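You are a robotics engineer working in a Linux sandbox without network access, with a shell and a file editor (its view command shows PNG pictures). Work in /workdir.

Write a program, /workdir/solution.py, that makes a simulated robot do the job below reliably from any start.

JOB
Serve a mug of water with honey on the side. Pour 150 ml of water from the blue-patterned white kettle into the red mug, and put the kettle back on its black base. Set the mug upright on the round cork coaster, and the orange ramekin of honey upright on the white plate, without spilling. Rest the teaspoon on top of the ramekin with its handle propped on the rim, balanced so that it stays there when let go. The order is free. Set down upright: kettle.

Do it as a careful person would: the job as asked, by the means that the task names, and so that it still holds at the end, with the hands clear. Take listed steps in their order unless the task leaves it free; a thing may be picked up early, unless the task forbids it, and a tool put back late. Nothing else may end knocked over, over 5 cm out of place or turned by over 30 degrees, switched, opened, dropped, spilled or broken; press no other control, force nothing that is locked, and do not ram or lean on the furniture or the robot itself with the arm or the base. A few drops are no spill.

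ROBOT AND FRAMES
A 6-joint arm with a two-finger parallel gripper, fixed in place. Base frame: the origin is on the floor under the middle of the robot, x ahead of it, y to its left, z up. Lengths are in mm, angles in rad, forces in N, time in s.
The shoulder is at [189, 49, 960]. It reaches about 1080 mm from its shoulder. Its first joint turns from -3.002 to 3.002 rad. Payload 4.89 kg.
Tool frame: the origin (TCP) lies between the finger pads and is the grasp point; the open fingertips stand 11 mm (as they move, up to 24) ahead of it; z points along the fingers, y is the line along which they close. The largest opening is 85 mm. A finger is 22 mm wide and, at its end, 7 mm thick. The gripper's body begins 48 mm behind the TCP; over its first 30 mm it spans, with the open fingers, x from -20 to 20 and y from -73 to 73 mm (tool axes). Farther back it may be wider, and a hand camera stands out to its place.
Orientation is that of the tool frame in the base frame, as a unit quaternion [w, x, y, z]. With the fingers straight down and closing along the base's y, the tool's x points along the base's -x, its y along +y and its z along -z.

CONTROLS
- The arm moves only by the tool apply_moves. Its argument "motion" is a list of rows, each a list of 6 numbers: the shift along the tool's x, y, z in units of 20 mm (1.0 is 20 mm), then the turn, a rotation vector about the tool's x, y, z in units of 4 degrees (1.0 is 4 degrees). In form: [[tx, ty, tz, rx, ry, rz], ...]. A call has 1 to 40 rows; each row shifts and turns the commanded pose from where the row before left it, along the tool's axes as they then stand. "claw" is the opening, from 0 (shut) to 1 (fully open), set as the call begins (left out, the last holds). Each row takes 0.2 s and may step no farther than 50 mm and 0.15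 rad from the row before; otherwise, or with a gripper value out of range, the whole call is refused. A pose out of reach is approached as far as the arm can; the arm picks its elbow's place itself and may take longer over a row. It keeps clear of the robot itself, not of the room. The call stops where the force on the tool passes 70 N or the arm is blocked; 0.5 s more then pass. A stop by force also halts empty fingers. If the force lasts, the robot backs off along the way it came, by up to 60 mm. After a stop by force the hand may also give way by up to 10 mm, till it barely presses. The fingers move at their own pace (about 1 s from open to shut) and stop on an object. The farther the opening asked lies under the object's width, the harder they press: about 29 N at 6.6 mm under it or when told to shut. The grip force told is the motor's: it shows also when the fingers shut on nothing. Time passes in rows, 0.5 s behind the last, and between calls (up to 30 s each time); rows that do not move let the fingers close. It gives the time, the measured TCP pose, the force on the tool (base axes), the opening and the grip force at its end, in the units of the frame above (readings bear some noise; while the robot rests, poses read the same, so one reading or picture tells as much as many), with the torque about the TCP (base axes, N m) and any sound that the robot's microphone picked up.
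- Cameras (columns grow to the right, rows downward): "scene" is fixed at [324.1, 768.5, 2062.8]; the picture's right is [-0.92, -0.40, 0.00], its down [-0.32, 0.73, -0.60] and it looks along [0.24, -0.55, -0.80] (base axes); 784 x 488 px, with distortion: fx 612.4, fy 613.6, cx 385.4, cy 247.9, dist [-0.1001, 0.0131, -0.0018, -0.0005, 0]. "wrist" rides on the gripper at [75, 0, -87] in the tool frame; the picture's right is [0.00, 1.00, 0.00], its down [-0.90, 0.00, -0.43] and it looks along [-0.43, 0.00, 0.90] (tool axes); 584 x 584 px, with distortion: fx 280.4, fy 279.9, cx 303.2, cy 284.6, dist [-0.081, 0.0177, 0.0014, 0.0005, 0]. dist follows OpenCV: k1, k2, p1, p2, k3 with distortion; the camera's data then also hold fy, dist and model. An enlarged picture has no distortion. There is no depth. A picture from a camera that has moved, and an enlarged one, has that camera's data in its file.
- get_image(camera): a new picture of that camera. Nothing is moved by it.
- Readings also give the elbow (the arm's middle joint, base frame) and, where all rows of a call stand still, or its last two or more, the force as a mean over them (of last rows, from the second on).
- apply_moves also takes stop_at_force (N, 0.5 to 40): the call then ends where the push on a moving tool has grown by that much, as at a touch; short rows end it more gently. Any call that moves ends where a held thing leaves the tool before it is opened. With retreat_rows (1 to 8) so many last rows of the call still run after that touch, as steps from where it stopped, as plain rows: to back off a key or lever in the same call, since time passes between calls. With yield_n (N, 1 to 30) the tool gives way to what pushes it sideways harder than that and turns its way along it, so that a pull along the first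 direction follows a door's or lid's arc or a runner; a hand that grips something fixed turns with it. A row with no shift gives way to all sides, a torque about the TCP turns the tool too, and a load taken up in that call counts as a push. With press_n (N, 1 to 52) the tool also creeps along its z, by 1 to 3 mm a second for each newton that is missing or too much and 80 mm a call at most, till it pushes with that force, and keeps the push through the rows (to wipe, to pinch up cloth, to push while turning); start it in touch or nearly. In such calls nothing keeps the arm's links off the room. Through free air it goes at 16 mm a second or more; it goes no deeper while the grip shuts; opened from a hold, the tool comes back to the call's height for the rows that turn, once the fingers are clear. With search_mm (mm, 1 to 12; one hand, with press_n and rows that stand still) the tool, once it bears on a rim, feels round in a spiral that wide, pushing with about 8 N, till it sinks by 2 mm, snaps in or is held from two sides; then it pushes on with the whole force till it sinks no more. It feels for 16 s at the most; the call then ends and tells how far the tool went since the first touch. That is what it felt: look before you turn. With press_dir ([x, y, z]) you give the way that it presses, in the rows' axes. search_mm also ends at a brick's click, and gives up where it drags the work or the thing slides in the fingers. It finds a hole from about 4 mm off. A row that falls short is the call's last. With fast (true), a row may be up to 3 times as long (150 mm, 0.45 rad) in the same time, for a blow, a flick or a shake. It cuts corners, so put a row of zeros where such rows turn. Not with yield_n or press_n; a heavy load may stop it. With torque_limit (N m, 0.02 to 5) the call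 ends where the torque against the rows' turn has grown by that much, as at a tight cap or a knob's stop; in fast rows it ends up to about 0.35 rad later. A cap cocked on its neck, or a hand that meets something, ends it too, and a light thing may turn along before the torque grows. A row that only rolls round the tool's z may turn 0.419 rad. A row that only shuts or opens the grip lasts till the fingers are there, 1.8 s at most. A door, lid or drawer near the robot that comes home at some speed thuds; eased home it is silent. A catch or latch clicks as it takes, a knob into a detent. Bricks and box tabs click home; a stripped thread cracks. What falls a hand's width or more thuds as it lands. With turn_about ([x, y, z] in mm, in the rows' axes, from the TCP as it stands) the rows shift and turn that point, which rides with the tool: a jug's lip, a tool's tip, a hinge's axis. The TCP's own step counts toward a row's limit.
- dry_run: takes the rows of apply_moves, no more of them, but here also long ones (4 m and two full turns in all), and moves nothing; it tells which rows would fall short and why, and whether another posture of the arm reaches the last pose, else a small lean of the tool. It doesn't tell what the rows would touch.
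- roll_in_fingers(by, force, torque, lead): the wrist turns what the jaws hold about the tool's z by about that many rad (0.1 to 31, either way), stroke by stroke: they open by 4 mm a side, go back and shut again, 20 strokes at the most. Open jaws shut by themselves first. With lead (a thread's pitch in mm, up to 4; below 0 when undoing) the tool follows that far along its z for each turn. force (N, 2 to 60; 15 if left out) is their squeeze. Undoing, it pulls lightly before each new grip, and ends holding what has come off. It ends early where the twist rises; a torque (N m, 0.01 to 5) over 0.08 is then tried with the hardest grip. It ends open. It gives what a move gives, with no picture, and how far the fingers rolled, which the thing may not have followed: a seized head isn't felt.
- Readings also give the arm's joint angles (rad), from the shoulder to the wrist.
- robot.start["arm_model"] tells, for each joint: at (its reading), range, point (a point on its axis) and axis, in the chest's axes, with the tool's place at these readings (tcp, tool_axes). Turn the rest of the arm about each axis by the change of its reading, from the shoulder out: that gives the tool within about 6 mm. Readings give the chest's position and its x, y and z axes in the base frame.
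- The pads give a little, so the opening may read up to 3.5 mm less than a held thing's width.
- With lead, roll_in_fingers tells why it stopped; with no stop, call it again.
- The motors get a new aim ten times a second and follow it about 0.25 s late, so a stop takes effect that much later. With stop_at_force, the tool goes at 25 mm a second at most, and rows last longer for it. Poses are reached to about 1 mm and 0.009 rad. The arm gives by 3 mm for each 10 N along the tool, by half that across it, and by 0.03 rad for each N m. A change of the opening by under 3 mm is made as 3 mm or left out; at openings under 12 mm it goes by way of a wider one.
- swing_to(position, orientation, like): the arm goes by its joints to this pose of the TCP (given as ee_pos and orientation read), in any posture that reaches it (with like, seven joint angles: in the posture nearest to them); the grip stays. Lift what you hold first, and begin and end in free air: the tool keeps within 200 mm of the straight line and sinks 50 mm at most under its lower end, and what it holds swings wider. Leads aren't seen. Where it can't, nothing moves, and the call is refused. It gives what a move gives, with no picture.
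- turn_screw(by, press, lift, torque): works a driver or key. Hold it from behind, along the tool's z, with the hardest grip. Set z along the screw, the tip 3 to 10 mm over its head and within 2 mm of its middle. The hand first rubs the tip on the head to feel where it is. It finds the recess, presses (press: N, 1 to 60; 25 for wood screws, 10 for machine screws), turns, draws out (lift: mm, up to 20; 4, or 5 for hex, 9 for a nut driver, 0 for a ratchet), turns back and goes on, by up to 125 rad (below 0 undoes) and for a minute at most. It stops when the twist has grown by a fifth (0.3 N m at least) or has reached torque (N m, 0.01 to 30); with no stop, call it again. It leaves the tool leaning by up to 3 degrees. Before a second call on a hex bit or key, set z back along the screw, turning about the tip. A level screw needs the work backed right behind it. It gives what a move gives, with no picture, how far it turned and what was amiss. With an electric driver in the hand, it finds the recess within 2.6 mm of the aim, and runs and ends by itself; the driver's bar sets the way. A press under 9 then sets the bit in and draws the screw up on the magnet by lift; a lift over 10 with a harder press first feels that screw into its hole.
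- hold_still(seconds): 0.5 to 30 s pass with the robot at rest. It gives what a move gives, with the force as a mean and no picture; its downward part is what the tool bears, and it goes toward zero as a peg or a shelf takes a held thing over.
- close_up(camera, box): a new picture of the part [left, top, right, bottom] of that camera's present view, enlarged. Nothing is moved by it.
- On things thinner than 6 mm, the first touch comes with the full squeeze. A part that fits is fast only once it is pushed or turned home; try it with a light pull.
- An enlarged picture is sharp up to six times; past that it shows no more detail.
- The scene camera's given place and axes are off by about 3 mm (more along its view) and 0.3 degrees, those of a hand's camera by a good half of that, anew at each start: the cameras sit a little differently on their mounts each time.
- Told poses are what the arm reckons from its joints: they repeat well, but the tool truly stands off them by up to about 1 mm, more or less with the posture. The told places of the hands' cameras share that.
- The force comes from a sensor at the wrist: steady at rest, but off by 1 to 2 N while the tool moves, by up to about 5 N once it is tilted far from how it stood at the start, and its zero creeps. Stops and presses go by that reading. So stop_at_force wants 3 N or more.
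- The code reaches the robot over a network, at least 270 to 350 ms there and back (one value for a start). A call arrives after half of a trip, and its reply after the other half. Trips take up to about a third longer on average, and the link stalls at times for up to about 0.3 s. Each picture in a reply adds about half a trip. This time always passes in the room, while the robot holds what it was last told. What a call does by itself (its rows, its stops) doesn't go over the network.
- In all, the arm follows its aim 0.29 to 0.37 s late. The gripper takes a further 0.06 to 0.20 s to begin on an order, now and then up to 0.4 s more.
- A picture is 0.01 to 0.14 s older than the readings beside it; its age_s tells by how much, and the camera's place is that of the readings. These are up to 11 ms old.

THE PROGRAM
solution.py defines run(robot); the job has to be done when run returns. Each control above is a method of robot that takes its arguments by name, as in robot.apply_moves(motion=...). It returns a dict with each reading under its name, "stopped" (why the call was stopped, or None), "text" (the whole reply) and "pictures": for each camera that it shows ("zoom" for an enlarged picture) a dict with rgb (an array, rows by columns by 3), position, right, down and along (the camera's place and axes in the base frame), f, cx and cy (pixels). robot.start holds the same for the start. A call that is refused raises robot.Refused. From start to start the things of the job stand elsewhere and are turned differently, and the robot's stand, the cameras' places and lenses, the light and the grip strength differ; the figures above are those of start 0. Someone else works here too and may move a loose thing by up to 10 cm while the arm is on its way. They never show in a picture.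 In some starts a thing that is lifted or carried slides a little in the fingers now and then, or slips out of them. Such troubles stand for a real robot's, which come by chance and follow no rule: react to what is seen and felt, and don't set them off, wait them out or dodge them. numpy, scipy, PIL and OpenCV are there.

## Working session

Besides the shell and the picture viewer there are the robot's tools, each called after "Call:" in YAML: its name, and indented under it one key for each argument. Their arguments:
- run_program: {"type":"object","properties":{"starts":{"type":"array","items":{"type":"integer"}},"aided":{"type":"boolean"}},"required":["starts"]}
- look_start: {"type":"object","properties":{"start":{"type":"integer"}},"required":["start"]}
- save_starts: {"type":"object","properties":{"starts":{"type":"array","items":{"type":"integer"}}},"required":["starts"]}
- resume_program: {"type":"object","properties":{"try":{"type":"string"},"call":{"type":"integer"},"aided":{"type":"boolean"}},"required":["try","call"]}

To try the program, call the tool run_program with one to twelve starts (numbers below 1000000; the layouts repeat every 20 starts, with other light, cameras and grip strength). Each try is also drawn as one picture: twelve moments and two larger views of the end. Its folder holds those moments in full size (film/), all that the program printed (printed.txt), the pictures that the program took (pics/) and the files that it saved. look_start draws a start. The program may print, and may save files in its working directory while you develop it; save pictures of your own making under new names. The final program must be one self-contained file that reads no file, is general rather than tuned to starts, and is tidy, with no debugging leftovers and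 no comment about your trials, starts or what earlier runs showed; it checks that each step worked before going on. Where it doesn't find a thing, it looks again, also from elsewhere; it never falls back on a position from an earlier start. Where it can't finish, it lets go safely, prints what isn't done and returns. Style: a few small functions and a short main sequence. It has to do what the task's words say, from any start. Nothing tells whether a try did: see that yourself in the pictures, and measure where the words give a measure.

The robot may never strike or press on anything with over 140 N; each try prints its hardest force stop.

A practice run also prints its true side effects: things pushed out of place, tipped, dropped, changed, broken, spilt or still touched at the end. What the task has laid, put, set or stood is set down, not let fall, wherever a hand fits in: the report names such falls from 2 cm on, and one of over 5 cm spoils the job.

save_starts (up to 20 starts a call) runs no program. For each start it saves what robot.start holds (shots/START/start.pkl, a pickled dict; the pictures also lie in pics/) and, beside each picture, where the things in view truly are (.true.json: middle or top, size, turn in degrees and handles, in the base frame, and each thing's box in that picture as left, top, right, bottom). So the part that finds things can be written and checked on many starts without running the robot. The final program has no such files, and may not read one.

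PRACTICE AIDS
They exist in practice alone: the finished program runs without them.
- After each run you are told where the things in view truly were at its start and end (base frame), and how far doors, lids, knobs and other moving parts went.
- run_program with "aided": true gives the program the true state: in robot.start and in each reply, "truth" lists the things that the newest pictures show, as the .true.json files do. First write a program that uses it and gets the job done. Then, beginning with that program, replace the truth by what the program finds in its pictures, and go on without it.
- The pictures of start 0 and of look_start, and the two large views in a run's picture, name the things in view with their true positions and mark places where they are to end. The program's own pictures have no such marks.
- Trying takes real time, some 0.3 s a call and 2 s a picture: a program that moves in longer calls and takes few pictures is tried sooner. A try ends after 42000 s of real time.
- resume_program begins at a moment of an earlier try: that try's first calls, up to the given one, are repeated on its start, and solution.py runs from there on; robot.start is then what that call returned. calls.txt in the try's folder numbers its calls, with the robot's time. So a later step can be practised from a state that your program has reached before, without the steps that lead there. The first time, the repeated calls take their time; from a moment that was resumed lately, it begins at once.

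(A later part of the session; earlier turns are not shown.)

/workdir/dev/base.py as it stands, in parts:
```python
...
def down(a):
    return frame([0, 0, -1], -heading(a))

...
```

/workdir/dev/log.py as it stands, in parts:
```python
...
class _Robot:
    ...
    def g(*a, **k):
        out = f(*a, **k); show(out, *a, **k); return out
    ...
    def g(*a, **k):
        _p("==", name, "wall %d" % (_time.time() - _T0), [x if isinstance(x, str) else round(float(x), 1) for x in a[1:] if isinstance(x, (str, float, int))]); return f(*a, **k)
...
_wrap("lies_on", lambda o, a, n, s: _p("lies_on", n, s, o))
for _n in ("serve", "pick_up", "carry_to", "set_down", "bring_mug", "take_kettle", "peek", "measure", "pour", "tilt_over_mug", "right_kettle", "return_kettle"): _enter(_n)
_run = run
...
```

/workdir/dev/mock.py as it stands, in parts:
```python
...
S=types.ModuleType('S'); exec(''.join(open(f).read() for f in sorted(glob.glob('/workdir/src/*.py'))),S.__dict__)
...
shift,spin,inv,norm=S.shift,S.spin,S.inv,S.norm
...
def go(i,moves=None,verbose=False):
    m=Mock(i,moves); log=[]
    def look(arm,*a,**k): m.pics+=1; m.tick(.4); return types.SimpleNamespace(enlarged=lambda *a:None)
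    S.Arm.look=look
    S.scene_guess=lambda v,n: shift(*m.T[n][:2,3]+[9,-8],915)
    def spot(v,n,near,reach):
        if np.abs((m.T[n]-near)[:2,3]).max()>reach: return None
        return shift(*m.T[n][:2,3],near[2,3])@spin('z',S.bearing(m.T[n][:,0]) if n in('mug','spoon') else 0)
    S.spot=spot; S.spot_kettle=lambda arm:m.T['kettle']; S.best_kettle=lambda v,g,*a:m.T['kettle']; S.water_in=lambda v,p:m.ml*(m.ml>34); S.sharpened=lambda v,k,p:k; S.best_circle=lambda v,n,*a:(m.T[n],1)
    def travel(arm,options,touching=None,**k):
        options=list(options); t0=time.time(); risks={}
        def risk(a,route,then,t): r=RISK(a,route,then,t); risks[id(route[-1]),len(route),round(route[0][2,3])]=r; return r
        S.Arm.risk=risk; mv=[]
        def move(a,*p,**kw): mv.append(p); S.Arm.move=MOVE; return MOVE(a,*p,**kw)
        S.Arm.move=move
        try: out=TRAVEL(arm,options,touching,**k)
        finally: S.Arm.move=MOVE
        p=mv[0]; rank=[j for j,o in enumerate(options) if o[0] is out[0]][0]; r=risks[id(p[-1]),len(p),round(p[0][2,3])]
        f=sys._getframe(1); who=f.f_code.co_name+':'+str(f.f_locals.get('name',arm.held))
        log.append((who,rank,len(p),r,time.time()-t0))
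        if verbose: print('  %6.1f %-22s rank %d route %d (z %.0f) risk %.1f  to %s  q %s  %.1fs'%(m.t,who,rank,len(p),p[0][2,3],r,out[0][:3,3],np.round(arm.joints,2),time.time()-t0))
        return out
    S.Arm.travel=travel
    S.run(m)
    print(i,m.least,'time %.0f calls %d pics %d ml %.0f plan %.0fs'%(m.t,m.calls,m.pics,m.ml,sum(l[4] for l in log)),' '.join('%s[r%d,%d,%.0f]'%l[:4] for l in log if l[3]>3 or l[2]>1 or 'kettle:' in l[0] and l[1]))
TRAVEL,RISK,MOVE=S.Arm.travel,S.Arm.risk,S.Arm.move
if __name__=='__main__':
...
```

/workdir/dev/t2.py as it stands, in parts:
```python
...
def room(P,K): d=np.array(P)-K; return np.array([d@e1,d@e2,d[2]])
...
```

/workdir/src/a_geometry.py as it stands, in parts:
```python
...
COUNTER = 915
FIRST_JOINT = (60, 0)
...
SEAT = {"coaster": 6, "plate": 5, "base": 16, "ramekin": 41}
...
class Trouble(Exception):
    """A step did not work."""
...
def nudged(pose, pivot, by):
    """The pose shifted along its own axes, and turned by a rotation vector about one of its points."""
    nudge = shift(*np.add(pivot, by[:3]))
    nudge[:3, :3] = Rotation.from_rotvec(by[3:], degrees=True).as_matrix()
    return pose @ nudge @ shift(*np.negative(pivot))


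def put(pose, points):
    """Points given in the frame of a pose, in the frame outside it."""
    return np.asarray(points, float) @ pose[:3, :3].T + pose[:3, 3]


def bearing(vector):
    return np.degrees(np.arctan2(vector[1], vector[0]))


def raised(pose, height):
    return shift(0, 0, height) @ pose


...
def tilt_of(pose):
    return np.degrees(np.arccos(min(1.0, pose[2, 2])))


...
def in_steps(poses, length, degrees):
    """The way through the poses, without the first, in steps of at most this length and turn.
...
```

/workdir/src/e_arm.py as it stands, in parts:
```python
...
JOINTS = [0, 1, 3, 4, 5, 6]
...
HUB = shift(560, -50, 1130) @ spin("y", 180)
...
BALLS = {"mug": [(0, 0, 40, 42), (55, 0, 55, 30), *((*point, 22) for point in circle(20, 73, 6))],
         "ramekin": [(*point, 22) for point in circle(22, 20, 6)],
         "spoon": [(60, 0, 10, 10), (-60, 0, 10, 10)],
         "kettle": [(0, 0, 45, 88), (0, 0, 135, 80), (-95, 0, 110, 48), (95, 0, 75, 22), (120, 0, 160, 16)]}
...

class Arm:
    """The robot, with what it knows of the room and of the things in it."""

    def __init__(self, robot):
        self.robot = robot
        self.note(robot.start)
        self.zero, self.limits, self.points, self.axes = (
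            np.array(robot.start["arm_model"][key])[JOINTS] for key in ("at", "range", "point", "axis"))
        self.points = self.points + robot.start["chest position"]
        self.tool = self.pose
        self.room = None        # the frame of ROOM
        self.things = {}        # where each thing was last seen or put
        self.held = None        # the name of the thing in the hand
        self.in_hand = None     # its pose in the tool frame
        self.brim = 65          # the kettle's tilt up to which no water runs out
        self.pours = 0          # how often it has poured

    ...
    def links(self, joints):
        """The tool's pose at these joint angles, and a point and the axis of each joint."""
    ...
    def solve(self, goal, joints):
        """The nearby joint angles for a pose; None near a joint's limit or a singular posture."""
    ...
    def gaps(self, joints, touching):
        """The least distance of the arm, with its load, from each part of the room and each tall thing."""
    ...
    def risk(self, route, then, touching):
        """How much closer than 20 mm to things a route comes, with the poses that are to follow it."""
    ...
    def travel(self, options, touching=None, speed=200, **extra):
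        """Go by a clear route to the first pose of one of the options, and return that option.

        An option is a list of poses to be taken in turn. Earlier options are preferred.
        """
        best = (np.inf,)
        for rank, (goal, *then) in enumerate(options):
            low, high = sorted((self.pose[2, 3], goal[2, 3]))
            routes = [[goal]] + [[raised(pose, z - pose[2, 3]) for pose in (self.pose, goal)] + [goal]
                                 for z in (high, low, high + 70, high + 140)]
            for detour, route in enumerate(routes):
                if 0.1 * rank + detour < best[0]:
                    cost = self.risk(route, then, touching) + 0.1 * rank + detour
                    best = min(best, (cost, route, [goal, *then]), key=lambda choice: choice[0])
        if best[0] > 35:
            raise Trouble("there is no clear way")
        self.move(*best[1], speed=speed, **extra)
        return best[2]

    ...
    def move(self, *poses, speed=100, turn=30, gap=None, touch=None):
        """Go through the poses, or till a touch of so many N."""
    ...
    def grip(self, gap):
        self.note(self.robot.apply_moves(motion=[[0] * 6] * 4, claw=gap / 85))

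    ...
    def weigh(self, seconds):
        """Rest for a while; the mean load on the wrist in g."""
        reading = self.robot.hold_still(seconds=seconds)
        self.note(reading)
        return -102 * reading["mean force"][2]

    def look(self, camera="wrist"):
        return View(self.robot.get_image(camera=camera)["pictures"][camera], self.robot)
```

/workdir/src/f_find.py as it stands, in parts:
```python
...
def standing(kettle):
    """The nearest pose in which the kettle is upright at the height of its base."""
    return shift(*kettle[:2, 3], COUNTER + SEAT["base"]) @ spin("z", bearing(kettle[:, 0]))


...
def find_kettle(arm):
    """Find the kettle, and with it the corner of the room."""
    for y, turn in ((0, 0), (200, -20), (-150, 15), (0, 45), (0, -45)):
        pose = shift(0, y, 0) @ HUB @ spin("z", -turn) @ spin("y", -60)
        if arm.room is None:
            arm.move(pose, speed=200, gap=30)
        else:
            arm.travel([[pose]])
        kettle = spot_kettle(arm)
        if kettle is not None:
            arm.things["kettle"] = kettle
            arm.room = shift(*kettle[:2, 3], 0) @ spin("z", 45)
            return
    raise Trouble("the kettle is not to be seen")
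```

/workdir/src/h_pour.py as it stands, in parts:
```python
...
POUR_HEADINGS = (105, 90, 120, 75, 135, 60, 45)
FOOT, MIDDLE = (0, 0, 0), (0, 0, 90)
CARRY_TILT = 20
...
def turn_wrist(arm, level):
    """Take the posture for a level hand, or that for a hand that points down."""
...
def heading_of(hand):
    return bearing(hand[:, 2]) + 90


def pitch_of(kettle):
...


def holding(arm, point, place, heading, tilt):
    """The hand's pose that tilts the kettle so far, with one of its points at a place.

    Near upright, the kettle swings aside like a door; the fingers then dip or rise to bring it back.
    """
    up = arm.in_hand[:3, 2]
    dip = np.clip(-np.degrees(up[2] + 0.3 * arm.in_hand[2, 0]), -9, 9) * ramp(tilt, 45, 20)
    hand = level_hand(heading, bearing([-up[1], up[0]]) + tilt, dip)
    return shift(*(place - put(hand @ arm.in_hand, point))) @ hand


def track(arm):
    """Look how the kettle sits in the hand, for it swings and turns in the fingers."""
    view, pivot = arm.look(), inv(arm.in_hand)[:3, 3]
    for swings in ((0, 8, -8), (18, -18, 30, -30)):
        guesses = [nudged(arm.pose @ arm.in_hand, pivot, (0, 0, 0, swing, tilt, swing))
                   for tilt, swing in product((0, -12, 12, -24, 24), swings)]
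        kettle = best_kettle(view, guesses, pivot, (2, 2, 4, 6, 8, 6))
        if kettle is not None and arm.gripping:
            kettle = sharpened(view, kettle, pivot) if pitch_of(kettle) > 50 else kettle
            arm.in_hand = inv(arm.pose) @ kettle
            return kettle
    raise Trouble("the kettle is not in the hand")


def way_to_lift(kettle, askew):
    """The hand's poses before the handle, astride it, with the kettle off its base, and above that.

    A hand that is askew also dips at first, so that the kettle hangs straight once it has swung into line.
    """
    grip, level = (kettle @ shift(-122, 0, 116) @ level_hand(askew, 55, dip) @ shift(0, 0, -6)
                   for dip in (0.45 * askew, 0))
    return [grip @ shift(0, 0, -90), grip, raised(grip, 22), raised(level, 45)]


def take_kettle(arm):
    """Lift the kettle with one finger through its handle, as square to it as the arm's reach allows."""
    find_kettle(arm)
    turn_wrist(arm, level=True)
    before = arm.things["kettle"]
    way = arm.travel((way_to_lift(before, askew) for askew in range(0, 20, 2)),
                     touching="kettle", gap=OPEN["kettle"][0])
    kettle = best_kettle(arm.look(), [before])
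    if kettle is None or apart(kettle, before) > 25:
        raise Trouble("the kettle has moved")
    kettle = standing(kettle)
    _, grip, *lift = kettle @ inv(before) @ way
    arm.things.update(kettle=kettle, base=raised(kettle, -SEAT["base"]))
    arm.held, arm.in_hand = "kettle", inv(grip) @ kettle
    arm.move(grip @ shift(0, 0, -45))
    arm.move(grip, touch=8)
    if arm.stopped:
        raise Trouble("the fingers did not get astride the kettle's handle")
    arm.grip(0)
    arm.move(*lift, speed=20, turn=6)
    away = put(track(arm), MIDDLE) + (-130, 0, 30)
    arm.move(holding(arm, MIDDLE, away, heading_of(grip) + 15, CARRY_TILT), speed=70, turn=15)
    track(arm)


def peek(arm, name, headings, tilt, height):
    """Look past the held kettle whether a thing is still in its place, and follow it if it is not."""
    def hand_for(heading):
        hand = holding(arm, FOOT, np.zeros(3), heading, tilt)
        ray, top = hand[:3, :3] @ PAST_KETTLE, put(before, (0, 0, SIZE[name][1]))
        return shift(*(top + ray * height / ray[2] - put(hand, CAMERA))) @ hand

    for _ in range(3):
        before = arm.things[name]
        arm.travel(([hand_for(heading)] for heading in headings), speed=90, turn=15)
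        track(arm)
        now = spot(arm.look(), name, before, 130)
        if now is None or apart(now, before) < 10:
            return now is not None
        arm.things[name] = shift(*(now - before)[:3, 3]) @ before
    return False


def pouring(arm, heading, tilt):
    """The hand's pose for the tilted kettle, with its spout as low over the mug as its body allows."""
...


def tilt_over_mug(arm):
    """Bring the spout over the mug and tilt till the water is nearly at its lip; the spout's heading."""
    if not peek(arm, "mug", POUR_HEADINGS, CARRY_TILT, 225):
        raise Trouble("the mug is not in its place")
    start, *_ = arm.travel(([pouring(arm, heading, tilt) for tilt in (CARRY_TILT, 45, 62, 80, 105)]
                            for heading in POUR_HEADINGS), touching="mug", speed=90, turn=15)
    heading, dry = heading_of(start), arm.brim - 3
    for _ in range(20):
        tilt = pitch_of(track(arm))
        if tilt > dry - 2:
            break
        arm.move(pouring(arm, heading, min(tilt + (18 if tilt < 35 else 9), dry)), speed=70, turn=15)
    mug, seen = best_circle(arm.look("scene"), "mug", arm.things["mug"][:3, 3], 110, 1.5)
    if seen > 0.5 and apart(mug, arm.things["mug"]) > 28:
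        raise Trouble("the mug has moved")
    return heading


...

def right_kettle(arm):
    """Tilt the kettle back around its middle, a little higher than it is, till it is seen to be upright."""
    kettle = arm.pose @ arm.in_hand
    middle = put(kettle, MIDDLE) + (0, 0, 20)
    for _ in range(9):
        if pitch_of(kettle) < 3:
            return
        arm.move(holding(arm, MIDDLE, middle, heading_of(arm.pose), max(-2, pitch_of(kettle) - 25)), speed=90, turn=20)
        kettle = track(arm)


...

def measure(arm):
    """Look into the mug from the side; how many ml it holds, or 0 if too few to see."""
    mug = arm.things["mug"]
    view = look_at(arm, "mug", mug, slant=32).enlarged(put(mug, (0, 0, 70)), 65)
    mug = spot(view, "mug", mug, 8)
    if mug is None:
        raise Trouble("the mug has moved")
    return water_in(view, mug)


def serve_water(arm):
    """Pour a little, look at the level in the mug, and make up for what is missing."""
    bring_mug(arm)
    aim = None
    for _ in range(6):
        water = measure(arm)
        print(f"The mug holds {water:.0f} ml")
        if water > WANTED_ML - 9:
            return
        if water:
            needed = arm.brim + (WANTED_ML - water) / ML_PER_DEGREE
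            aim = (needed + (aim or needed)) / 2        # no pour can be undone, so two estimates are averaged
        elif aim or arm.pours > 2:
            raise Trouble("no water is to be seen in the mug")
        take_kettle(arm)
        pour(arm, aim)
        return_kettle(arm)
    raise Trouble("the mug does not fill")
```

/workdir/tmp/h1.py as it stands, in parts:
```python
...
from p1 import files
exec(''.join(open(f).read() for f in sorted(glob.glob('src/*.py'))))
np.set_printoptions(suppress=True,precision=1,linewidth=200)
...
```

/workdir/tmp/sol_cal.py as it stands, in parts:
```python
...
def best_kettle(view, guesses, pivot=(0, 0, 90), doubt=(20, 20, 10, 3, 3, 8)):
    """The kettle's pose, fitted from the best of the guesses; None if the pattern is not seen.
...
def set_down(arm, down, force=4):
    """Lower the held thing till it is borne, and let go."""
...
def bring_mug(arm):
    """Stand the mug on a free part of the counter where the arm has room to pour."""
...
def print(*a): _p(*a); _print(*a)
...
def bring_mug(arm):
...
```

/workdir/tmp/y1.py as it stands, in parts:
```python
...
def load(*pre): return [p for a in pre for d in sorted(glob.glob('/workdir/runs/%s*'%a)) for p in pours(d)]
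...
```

```bash
cd /workdir; cat > tmp/h2.py <<'EOF'
import pickle,sys,glob,numpy as np
for r in sorted(glob.glob('runs/*/log.pkl')):
    try: L=pickle.load(open(r,'rb'))
    except Exception as e: continue
    for i,(name,kw,rep) in enumerate(L['calls']):
        t=rep['text']
        if 'leant' in t or 'blocked' in t or 'struck' in t or 'bump' in t:
            print(r,i+1,name,rep.get('ee_pos'),rep.get('joint angles'),[l[:300] for l in t.split('\n') if 'leant' in l or 'blocked' in l or 'struck' in l or 'bump' in l])
EOF
python3 tmp/h2.py; tail -25 runs/023_start1001/log.txt | cut -c1-250; tail -8 runs/023_start1013/log.txt | cut -c1-250
```

```text
runs/023_start1001/log.pkl 282 apply_moves [691.1, -280.4, 1110.9] [-0.609, 0.454, 0.0, 1.091, 1.548, 1.581, 0.168] ['the wrist leant on something, up to 51 N', 'stopped in row 6: the arm was blocked; the commanded pose is now the measured one']
runs/023_start1001/log.pkl 283 apply_moves [686.4, -273.2, 1111.7] [-0.606, 0.438, 0.0, 1.11, 1.543, 1.576, 0.138] ['the wrist leant on something, up to 46 N', 'stopped in row 2: the arm was blocked; the commanded pose is now the measured one']
runs/023_start1001/log.pkl 284 apply_moves [682.5, -267.9, 1110.1] [-0.604, 0.422, 0.0, 1.134, 1.55, 1.574, 0.124] ['the wrist leant on something, up to 28 N', 'stopped in row 2: the arm was blocked; the commanded pose is now the measured one']
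261 466.4    spoon 70 0.56 
262 466.4    spoon 5 0.68 
262 466.4 spot spoon 140 score 0.68 [ 598.4 -222.7  915. ] 
265 473.8    spoon 6 0.63 
266 473.8    spoon 5 0.78 
266 473.8 spot spoon 6 score 0.78 [ 597.9 -218.7  915. ] 
267 478.0     apply_moves  None [596.0, -203.2, 950.4] F [-0.3, 0.1, 0.2] gap 20.0 0.1 []
268 480.8     apply_moves STOP stopped in row 10: the force on the tool changed by as much as was asked; the commanded pose now lies on the row's line, as far along as the tool got [595.9, -202.6, 939.1] F [-0.3, 0.4, 0.6] gap 20.0 0.1 []
270 484.2     apply_moves  None [596.0, -202.6, 941.0] F [-0.4, 0.0, 0.4] gap 6.4 28.4 []
271 486.9 == carry_to wall 4960 ['ramekin']
273 490.3 spot ramekin 10 score 0.88 [ 750.9 -361.4  920. ] 
274 492.5 == set_down wall 4975 []
275 497.8     apply_moves STOP stopped in row 22: the force on the tool changed by as much as was asked; the commanded pose now lies on the row's line, as far along as the tool got [751.0, -355.6, 984.9] F [-0.2, 0.3, 1.4] gap 6.4 27.9 []
279 503.6 spot ramekin 12 score 0.85 [ 750.9 -362.1  920. ] 
280 503.6    spoon 25 0.46 
281 503.6    spoon 5 0.62 
281 503.6 spot spoon 25 score 0.62 [ 750.9 -375.1  961. ] 
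281 503.6 lies_on spoon ramekin True
282 507.1     apply_moves STOP stopped in row 6: the arm was blocked; the commanded pose is now the measured one [691.1, -280.4, 1110.9] F [-0.4, 0.1, 0.3] gap 20.0 0.0 []
282 507.1 Trouble: the arm fell short: stopped in row 6: the arm was blocked; the commanded pose is now the measured one
283 508.4     apply_moves STOP stopped in row 2: the arm was blocked; the commanded pose is now the measured one [686.4, -273.2, 1111.7] F [-0.2, -0.2, 0.2] gap 20.0 0.0 []
283 508.4 Trouble: the arm fell short: stopped in row 2: the arm was blocked; the commanded pose is now the measured one
284 509.7     apply_moves STOP stopped in row 2: the arm was blocked; the commanded pose is now the measured one [682.5, -267.9, 1110.1] F [-0.6, 0.3, 0.1] gap 20.0 0.1 []
284 509.7 Trouble: the arm fell short: stopped in row 2: the arm was blocked; the commanded pose is now the measured one
285 512.3 Done
243 478.5    spoon 5 0.65 
243 478.5 spot spoon 25 score 0.65 [ 717.5 -352.9  961. ] 
243 478.5 lies_on spoon ramekin True
243 478.5 Trouble: there is no clear way
243 478.5 Trouble: there is no clear way
243 478.5 Trouble: there is no clear way
243 478.5 Trouble: there is no clear way
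243 478.5 Done
```

View /workdir/runs/023_start1001/film.png

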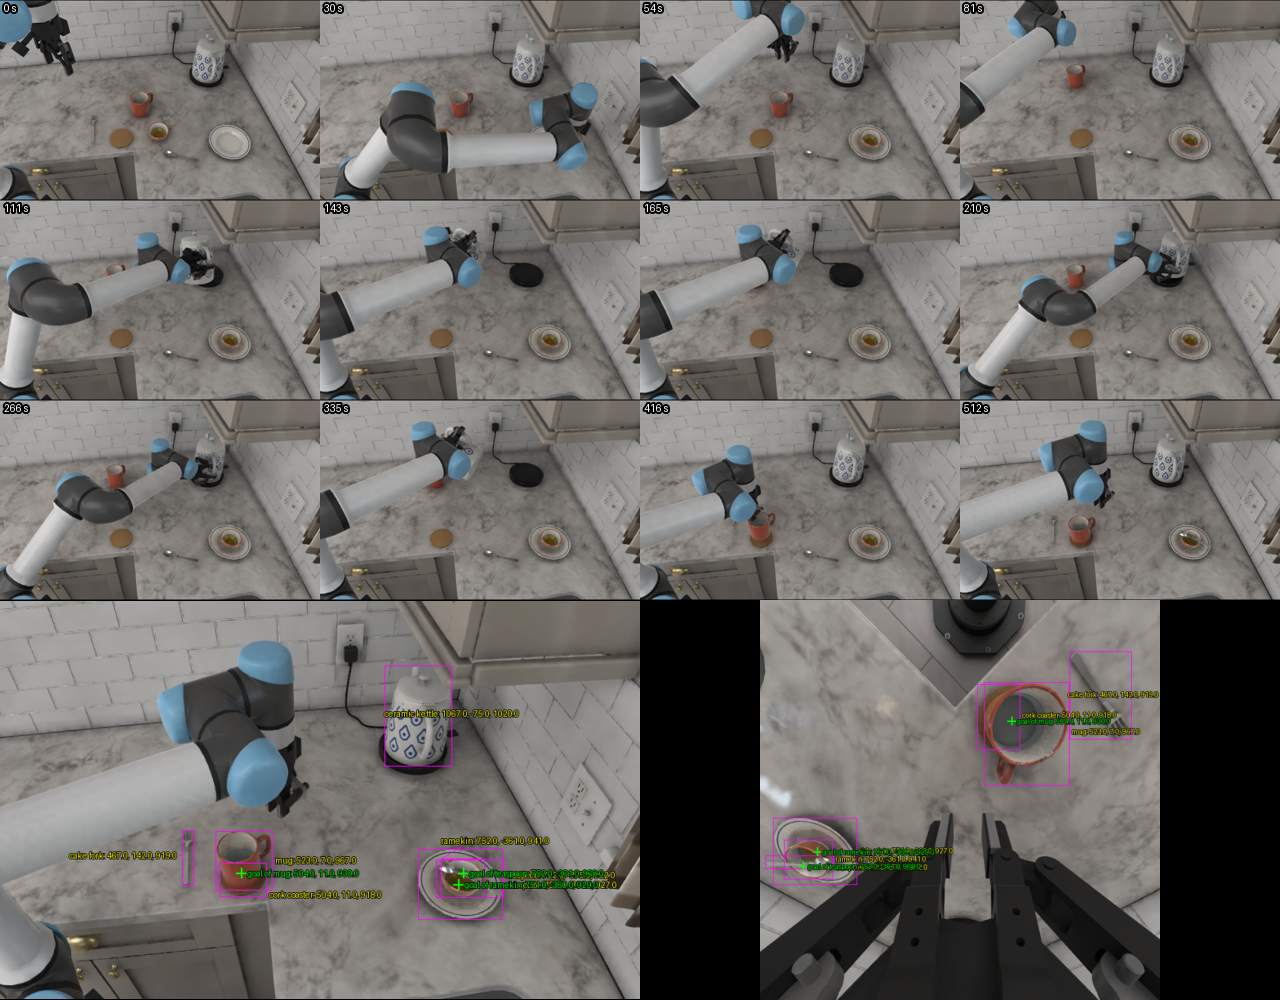

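```bash
cd /workdir; cat > tmp/h3.py <<'EOF'
import pickle,sys,glob,numpy as np
exec(''.join(open(f).read() for f in sorted(glob.glob('src/*.py'))))
np.set_printoptions(suppress=True,precision=1,linewidth=200)
def arm_at(run,n):
    L=pickle.load(open(run+'/log.pkl','rb')); a=Arm.__new__(Arm); a.__dict__.update(L['states'][min(n,max(L['states']))]); return a,L
a,L=arm_at('runs/023_start1001',281)
print(a.room[:3,3],a.pose[:3,3],a.joints*57.3,a.gaps(a.joints,None))
j=a.joints
for p in in_steps([a.pose,HUB],40,10):
    j=a.solve(p,j); print(p[:3,3],a.gaps(j,None))
print('risk',a.risk([HUB],[],None))
for n in (282,283,284):
    q=np.array(L['calls'][n-1][2]['joint angles'])[JOINTS]
    pose,pts,ax=a.links(q); print(n,a.gaps(q,None)); print(put(inv(a.room),np.vstack([pts,put(pose,[0,0,-242]),pose[:3,3]])))
a,L=arm_at('runs/023_start1013',243)
print(a.room[:3,3],a.pose[:3,3],a.gaps(a.joints,None))
j=a.joints
for p in in_steps([a.pose,HUB],40,10):
    j=a.solve(p,j); print(p[:3,3],a.gaps(j,None))
EOF
python3 tmp/h3.py
```

```text
[1074.5  -70.3    0. ] [ 767.3 -401.8 1101.4] [-39.1  50.1  23.4  73.5  89.8  28.8] [ 66.1 206.1 613.4 119.   25.9  34.  590.5 225.6 147.9 102.7 117.9 268.2]
[ 748.5 -369.8 1104. ] [ 66.3 217.6 603.3 153.   17.3  68.  578.  232.9 177.8 109.6 118.4 256.3]
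[ 729.6 -337.8 1106.6] [ 66.6 220.5 592.9 187.4   7.8 102.4 562.4 241.8 201.7 104.8 121.  249.5]
[ 710.8 -305.9 1109.2] [ 67.  223.1 583.  222.6  -1.6 137.7 549.8 254.  220.2 109.6 129.7 248.4]
[ 691.9 -273.9 1111.8] [ 67.5 225.7 573.6 258.5 -10.4 174.2 540.2 269.1 235.3 123.4 145.5 252.9]
[ 673.1 -241.9 1114.4] [ 68.1 228.3 564.7 294.8   3.3 211.8 531.5 286.7 250.2 144.1 166.8 263. ]
[ 654.2 -209.9 1117. ] [ 68.8 230.9 556.2 331.7  33.8 250.4 525.3 306.2 226.6 169.6 192.  277.9]
[ 635.4 -177.9 1119.6] [ 69.8 233.6 548.2 369.1  68.3 289.6 522.6 327.2 196.9 198.4 220.1 297. ]
[ 616.5 -145.9 1122.2] [ 70.9 236.2 540.6 407.  104.1 329.5 523.3 349.3 169.5 229.2 250.2 311.8]
[ 597.7 -114.  1124.8] [ 72.4 238.8 533.4 445.3 140.1 369.8 526.6 372.3 143.1 261.6 281.8 327.3]
[ 578.8  -82.  1127.4] [ 74.2 241.4 526.6 484.1 176.1 410.6 523.5 395.7 120.5 295.  314.4 346.6]
[ 560.  -50. 1130.] [ 76.4 244.  514.6 523.4 212.2 446.8 523.8 419.4 104.  327.2 347.5 369.4]
risk 30.44923537075968
282 [ 67.4 224.  577.8 254.2  -9.2 169.6 544.2 266.8 234.  120.5 141.9 253.9]
[[-667.9  767.2  960.1]
 [-532.   791.3  960.1]
 [-628.3  584.9 1342. ]
 [-559.5  199.1 1352.2]
 [-434.5  221.4 1352.2]
 [-417.9  122.5 1252.5]
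 [-416.9  122.9 1352.4]
 [-419.3  121.7 1110.5]]
283 [ 67.5 225.1 576.3 262.2  -8.8 177.7 542.8 269.1 236.8 125.1 146.7 256.4]
[[-667.9  767.2  960.1]
 [-532.1  791.7  960.1]
 [-628.8  591.  1345. ]
 [-558.9  205.5 1354. ]
 [-433.9  228.1 1354. ]
 [-416.7  130.1 1253.5]
 [-416.   129.6 1353.4]
 [-417.6  130.6 1111.4]]
284 [ 67.5 224.8 575.8 268.9  -6.8 184.5 542.3 271.  239.5 128.  149.6 258.7]
[[-667.9  767.2  960.1]
 [-532.1  792.   960.1]
 [-629.6  597.2 1347.8]
 [-558.9  211.7 1353.7]
 [-434.   234.6 1353.7]
 [-416.4  136.8 1253.1]
 [-415.9  136.1 1353. ]
 [-417.   137.4 1111. ]]
[1034.   -37.4    0. ] [ 734.9 -381.1 1100.8] [ 60.8 202.5 615.9 104.1  28.6  19.1 595.1 223.4 231.7 100.3 116.3 277.3]
[ 717.4 -348.  1103.7] [ 61.1 217.6 604.1 137.6  18.2  52.6 581.4 232.1 254.4 110.4 118.5 262.3]
[ 699.9 -314.9 1106.6] [ 61.4 220.6 592.1 172.3   7.   87.3 563.2 241.7 273.1 104.6 120.9 251.6]
[ 682.4 -281.8 1109.6] [ 61.9 223.5 580.5 207.6  -4.2 122.7 548.  253.6 255.3 109.  130.  246.8]
[ 664.9 -248.7 1112.5] [ 62.5 226.4 569.5 243.5 -15.4 159.9 536.2 268.4 235.1 122.6 146.3 247.9]
[ 647.5 -215.5 1115.4] [ 63.2 229.4 559.1 280.  -12.9 198.5 526.  285.7 204.3 143.3 168.  254.9]
[ 630.  -182.4 1118.3] [ 64.1 232.3 549.3 317.2  17.2 238.  517.6 304.8 175.  169.  193.6 267.4]
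[ 612.5 -149.3 1121.2] [ 65.3 235.2 539.9 354.9  52.6 278.4 512.7 325.3 148.2 197.9 222.2 284.5]
[ 595.  -116.2 1124.2] [ 66.9 238.1 531.1 393.2  88.5 319.4 511.4 346.9 125.5 229.1 252.7 296.3]
[ 577.5  -83.1 1127.1] [ 68.8 241.1 522.7 432.1 124.4 360.9 508.7 369.3 108.7 261.8 284.7 310.3]
[ 560.  -50. 1130.] [ 71.1 244.  509.3 471.4 160.3 395.9 503.5 392.2 100.1 295.5 317.8 328.7]
```

```bash
cd /workdir; cp -r src src_old5; python3 - <<'EOF'
import re
def sub(f,a,b):
    s=open(f).read(); assert s.count(a)==1,(f,a,s.count(a)); open(f,'w').write(s.replace(a,b))
E='src/e_arm.py'
sub(E,'''class Arm:
    """The robot''','''def routes(start, goal):
    """Ways from one pose to another: straight, along a level, or drawn in toward the robot."""
    yield [goal]
    low, high = sorted((start[2, 3], goal[2, 3]))
    for z in (high, low, high + 70, high + 140):
        yield [raised(pose, z - pose[2, 3]) for pose in (start, goal)] + [goal]
    inward = shift(*(FIRST_JOINT - (start + goal)[:2, 3] / 2) / 5, 0)
    yield [inward @ start, inward @ goal, goal]


class Arm:
    """The robot''')
sub(E,'''            low, high = sorted((self.pose[2, 3], goal[2, 3]))
            routes = [[goal]] + [[raised(pose, z - pose[2, 3]) for pose in (self.pose, goal)] + [goal]
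                                 for z in (high, low, high + 70, high + 140)]
            for detour, route in enumerate(routes):
''','''            for detour, route in enumerate(routes(self.pose, goal)):
''')
sub(E,'''        self.brim = 65 ''','''        self.docked = True      # whether the kettle stands on its base
        self.brim = 65 ''')
F='src/f_find.py'
sub(F,'''    """The nearest pose in which the kettle is upright at the height of its base."""
    return shift(*kettle[:2, 3], COUNTER + SEAT["base"]) @ spin("z", bearing(kettle[:, 0]))''',
'''    """The nearest pose in which the kettle is upright, at the height of its base or of the counter."""
    height = SEAT["base"] * (kettle[2, 3] > COUNTER + SEAT["base"] / 2)
    return shift(*kettle[:2, 3], COUNTER + height) @ spin("z", bearing(kettle[:, 0]))''')
sub(F,'''            arm.things["kettle"] = kettle
            arm.room = shift(*kettle[:2, 3], 0) @ spin("z", 45)
            return''','''            arm.things["kettle"] = kettle
            return kettle''')
sub(F,'''    """Find the kettle, and with it the corner of the room."""
''','')
Z='src/z_main.py'
sub(Z,'''    find_kettle(arm)
''','''    arm.room = shift(*find_kettle(arm)[:2, 3], 0) @ spin("z", 45)
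''')
H='src/h_pour.py'
sub(H,'0.3 * arm.in_hand[2, 0]','0.12 * arm.in_hand[2, 0]')
sub(H,'''        guesses = [nudged(arm.pose @ arm.in_hand, pivot, (0, 0, 0, swing, tilt, swing))
                   for tilt, swing in product((0, -12, 12, -24, 24), swings)]''','''        guesses = [nudged(arm.pose @ arm.in_hand, pivot, (0, 0, 0, lean * swing, tilt, swing))
                   for tilt, swing, lean in product((0, -12, 12, -24, 24), swings, (0.2, 1))]''')
sub(H,'''def way_to_lift(''','''def carry_kettle(arm, options, touching=None):
    """Travel with the kettle, let the arm settle under its weight, and look at it."""
    way = arm.travel(options, touching, speed=90, turn=15)
    arm.weigh(2)
    track(arm)
    return way


def way_to_lift(''')
sub(H,'''    find_kettle(arm)
    turn_wrist(arm, level=True)
    before = arm.things["kettle"]
''','''    before = find_kettle(arm)
    turn_wrist(arm, level=True)
''')
sub(H,'''    arm.things.update(kettle=kettle, base=raised(kettle, -SEAT["base"]))
''','''    arm.things.setdefault("base", raised(kettle, -SEAT["base"]))
''')
sub(H,'''    arm.grip(0)
    arm.move(*lift''','''    arm.grip(0)
    arm.docked = False
    arm.move(*lift''')
sub(H,'def peek(arm, name, headings, tilt, height):','def peek(arm, name, headings, height):')
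sub(H,'holding(arm, FOOT, np.zeros(3), heading, tilt)','holding(arm, FOOT, np.zeros(3), heading, CARRY_TILT)')
sub(H,'''        arm.travel(([hand_for(heading)] for heading in headings), speed=90, turn=15)
        track(arm)
''','''        carry_kettle(arm, ([hand_for(heading)] for heading in headings))
''')
sub(H,'POUR_HEADINGS, CARRY_TILT, 225)','POUR_HEADINGS, 225)')
sub(H,'''    start, *_ = arm.travel(([pouring(arm, heading, tilt) for tilt in (CARRY_TILT, 45, 62, 80, 105)]
                            for heading in POUR_HEADINGS), touching="mug", speed=90, turn=15)
    heading, dry = heading_of(start), arm.brim - 3
    for _ in range(20):
        tilt = pitch_of(track(arm))
        if tilt > dry - 2:
            break
        arm.move(pouring(arm, heading, min(tilt + (18 if tilt < 35 else 9), dry)), speed=70, turn=15)
''','''    start, *_ = carry_kettle(arm, ([pouring(arm, heading, tilt) for tilt in (CARRY_TILT, 45, 62, 80, 105)]
                                   for heading in POUR_HEADINGS), touching="mug")
    heading, tilt, dry = heading_of(start), CARRY_TILT, arm.brim - 3
    for _ in range(20):
        arm.move(pouring(arm, heading, min(tilt + (18 if tilt < 35 else 9), dry)), speed=70, turn=15)
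        tilt = pitch_of(track(arm))
        if tilt > dry - 2:
            break
''')
s=open(H).read(); a=s.index('def right_kettle'); b=s.index('def measure')
s=s[:a]+'''def tilt_back(arm, tilt, rise):
    """Tilt the kettle back around its middle, lifted by so much, till it is seen to lean no more than asked."""
    kettle = arm.pose @ arm.in_hand
    middle = put(kettle, MIDDLE) + (0, 0, rise)
    for _ in range(9):
        if pitch_of(kettle) < 1.2 * tilt + 3:
            return
        aim = max(tilt - 2, pitch_of(kettle) - 25)
        arm.move(holding(arm, MIDDLE, middle, heading_of(arm.pose), aim), speed=90, turn=20)
        kettle = track(arm)


def return_kettle(arm):
    """Carry the kettle back tilted, for upright it swings easily; right it over its base and set it down."""
    tilt_back(arm, CARRY_TILT, 20)
    turn = bearing(arm.things["base"][:, 0])
    peek(arm, "base", turn + np.array([50, 65, 35, 80]), 290)
    home = put(arm.things["base"], (0, 0, SEAT["base"]))
    over, *_ = carry_kettle(arm, ([holding(arm, MIDDLE, home + MIDDLE + offset, turn + askew, tilt)
                                   for offset, tilt in (((-30, 0, 65), CARRY_TILT), ((-30, 0, 65), 0), (0, 0))]
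                                  for askew in range(0, 25, 4)))
    tilt_back(arm, 0, 0)
    for _ in range(5):
        arm.move(holding(arm, FOOT, home + (0, 0, 20), heading_of(over), 0), speed=40, turn=10)
        kettle = track(arm)
        if norm(kettle[:2, 3] - home[:2]) < 2.5 and abs(pitch_of(kettle)) < 1.5:
            break
    set_down(arm, shift(*(home - kettle[:3, 3])) @ arm.pose, force=10)
    kettle = best_kettle(arm.look(), [standing(kettle)])
    if kettle is None or tilt_of(kettle) > 2.5 or norm(kettle[:3, 3] - home) > 8:
        raise Trouble("the kettle does not stand on its base")
    arm.docked = True
    turn_wrist(arm, level=False)


'''+s[b:]
s=s.replace('''    bring_mug(arm)
    aim = None
''','''    if not arm.docked:
        take_kettle(arm)
        return_kettle(arm)
    bring_mug(arm)
    aim = None
''')
open(H,'w').write(s.rstrip('\n')+'\n')
sub('dev/log.py','"right_kettle"','"tilt_back"')
EOF
python3 - <<'EOF'
s=open('/workdir/dev/mock.py').read()
s=s.replace("""        def move(a,*p,**kw): mv.append(p); S.Arm.move=MOVE; return MOVE(a,*p,**kw)""",
"""        def move(a,*p,**kw):
            mv.append(p); S.Arm.move=MOVE; j=a.joints; least=(99,)
            names=['lcounter','rcounter','lwall','rwall','cabinet','curtain','plug','tap']+list(a.things.keys()&S.BALLS.keys()-{a.held,None})
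            for q in [a.pose,*S.in_steps([a.pose,*p],20,5)]:
                j2=a.solve(q,j); j=j if j2 is None else j2; g=a.gaps(j,None); least=min(least,(g.min(),names[g.argmin()]))
            LEAST.append(least); return MOVE(a,*p,**kw)""")
s=s.replace("log.append((who,rank,len(p),r,time.time()-t0))","log.append((who,rank,len(p),r,time.time()-t0,LEAST[-1]))")
s=s.replace("' '.join('%s[r%d,%d,%.0f]'%l[:4] for l in log if l[3]>3 or l[2]>1 or 'kettle:' in l[0] and l[1]))","' '.join(dict.fromkeys('%s[r%d,%d,%.0f %s]'%(*l[:4],'%.0f %s'%l[5] if l[5][0]<15 else '') for l in log if l[3]>8 or l[5][0]<10 or 'kettle:' in l[0] and l[1])))")
s=s.replace("TRAVEL,RISK,MOVE=","LEAST=[]\nTRAVEL,RISK,MOVE=")
open('/workdir/dev/mock.py','w').write(s)
EOF
cd /workdir; nproc; time python3 dev/mock.py slip | grep -v "The mug holds" | uniq -c | cut -c1-400
```

```text
2
      1 Done
      1 0 (0.44, 'move') time 395 calls 158 pics 85 ml 145 plan 2s carry_kettle:kettle[r4,1,0 ] carry_kettle:kettle[r3,1,0 ] carry_kettle:kettle[r4,1,1 ]
      1 Done
      1 1 (0.33, 'move') time 402 calls 158 pics 85 ml 145 plan 5s carry_kettle:kettle[r4,1,1 ] carry_kettle:kettle[r3,1,0 ] carry_kettle:kettle[r4,1,2 ]
      1 Done
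      1 2 (0.36, 'take_kettle') time 390 calls 150 pics 83 ml 147 plan 5s carry_kettle:kettle[r1,1,0 ] carry_kettle:kettle[r3,1,0 ]
      1 Done
      1 3 (0.37, 'move') time 395 calls 158 pics 85 ml 145 plan 3s carry_kettle:kettle[r4,1,0 ] carry_kettle:kettle[r3,1,0 ] carry_kettle:kettle[r4,1,1 ]
      1 Done
      1 4 (0.31, 'move') time 398 calls 159 pics 85 ml 149 plan 5s take_kettle:None[r3,1,0 ] carry_kettle:kettle[r3,1,0 ] carry_kettle:kettle[r4,1,0 ] carry_kettle:kettle[r2,1,0 ]
      1 Done
      1 5 (0.3, 'move') time 397 calls 160 pics 86 ml 148 plan 4s take_kettle:None[r3,1,0 ] carry_kettle:kettle[r3,1,0 ] carry_kettle:kettle[r4,1,0 ] carry_kettle:kettle[r2,1,0 ]
      1 Done
      1 6 (0.32, 'move') time 394 calls 159 pics 86 ml 146 plan 4s carry_kettle:kettle[r4,1,1 ] carry_kettle:kettle[r3,1,0 ] carry_kettle:kettle[r4,1,2 ]
      1 Done
      1 7 (0.31, 'move') time 400 calls 160 pics 86 ml 147 plan 5s take_kettle:None[r3,1,0 ] carry_kettle:kettle[r3,1,0 ] carry_kettle:kettle[r4,1,0 ] carry_kettle:kettle[r2,1,0 ]
      1 Done
      1 8 (0.47, 'move') time 378 calls 147 pics 81 ml 145 plan 4s carry_kettle:kettle[r4,1,2 ] carry_kettle:kettle[r3,1,0 ]
      1 Done
      1 9 (0.31, 'move') time 404 calls 159 pics 85 ml 145 plan 5s take_kettle:None[r3,1,0 ] carry_kettle:kettle[r3,1,0 ] carry_kettle:kettle[r4,1,0 ] carry_kettle:kettle[r2,1,0 ]
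      1 Done
      1 10 (0.33, 'take_kettle') time 404 calls 160 pics 86 ml 147 plan 5s take_kettle:None[r1,1,0 ] carry_kettle:kettle[r3,1,0 ] carry_kettle:kettle[r1,1,0 ] carry_kettle:kettle[r4,1,2 ]
      1 Done
      1 11 (0.44, 'move') time 399 calls 158 pics 85 ml 145 plan 5s carry_kettle:kettle[r4,1,1 ] carry_kettle:kettle[r3,1,0 ] carry_kettle:kettle[r4,1,2 ]
      1 Done
      1 12 (0.32, 'move') time 410 calls 160 pics 85 ml 149 plan 7s take_kettle:None[r3,1,0 ] carry_kettle:kettle[r3,1,0 ] carry_kettle:kettle[r1,1,0 ] carry_kettle:kettle[r2,1,0 ]
      1 Done
      1 13 (0.3, 'move') time 407 calls 160 pics 85 ml 148 plan 5s carry_kettle:kettle[r3,1,0 ]
      1 Done
      1 14 (0.3, 'move') time 406 calls 161 pics 86 ml 147 plan 9s take_kettle:None[r6,1,0 ] carry_kettle:kettle[r5,1,0 ] carry_kettle:kettle[r3,1,0 ] carry_kettle:kettle[r6,1,0 ]
      1 Done
      1 15 (0.29, 'take_kettle') time 399 calls 160 pics 86 ml 144 plan 7s take_kettle:None[r5,1,0 ] carry_kettle:kettle[r3,1,0 ] carry_kettle:kettle[r6,1,0 ] carry_kettle:kettle[r4,1,0 ]
      1 Done
      1 16 (0.31, 'move') time 394 calls 158 pics 84 ml 144 plan 7s take_kettle:None[r3,1,0 ] carry_kettle:kettle[r3,1,0 ] carry_kettle:kettle[r4,1,0 ] carry_kettle:kettle[r2,1,0 ]
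      1 Done
      1 17 (0.45, 'move') time 396 calls 158 pics 85 ml 145 plan 6s carry_kettle:kettle[r4,1,0 ] carry_kettle:kettle[r3,1,0 ] carry_kettle:kettle[r4,1,1 ]
      1 Done
      1 18 (0.33, 'move') time 410 calls 160 pics 85 ml 147 plan 7s carry_kettle:kettle[r3,1,0 ]
      1 Done
      1 19 (0.29, 'take_kettle') time 391 calls 160 pics 86 ml 147 plan 7s take_kettle:None[r5,1,0 ] carry_kettle:kettle[r5,1,0 ] carry_kettle:kettle[r3,1,0 ] carry_kettle:kettle[r6,1,0 ] carry_kettle:kettle[r4,1,0 ]
real	1m54.225s
user	1m53.828s
sys	0m0.258s
```

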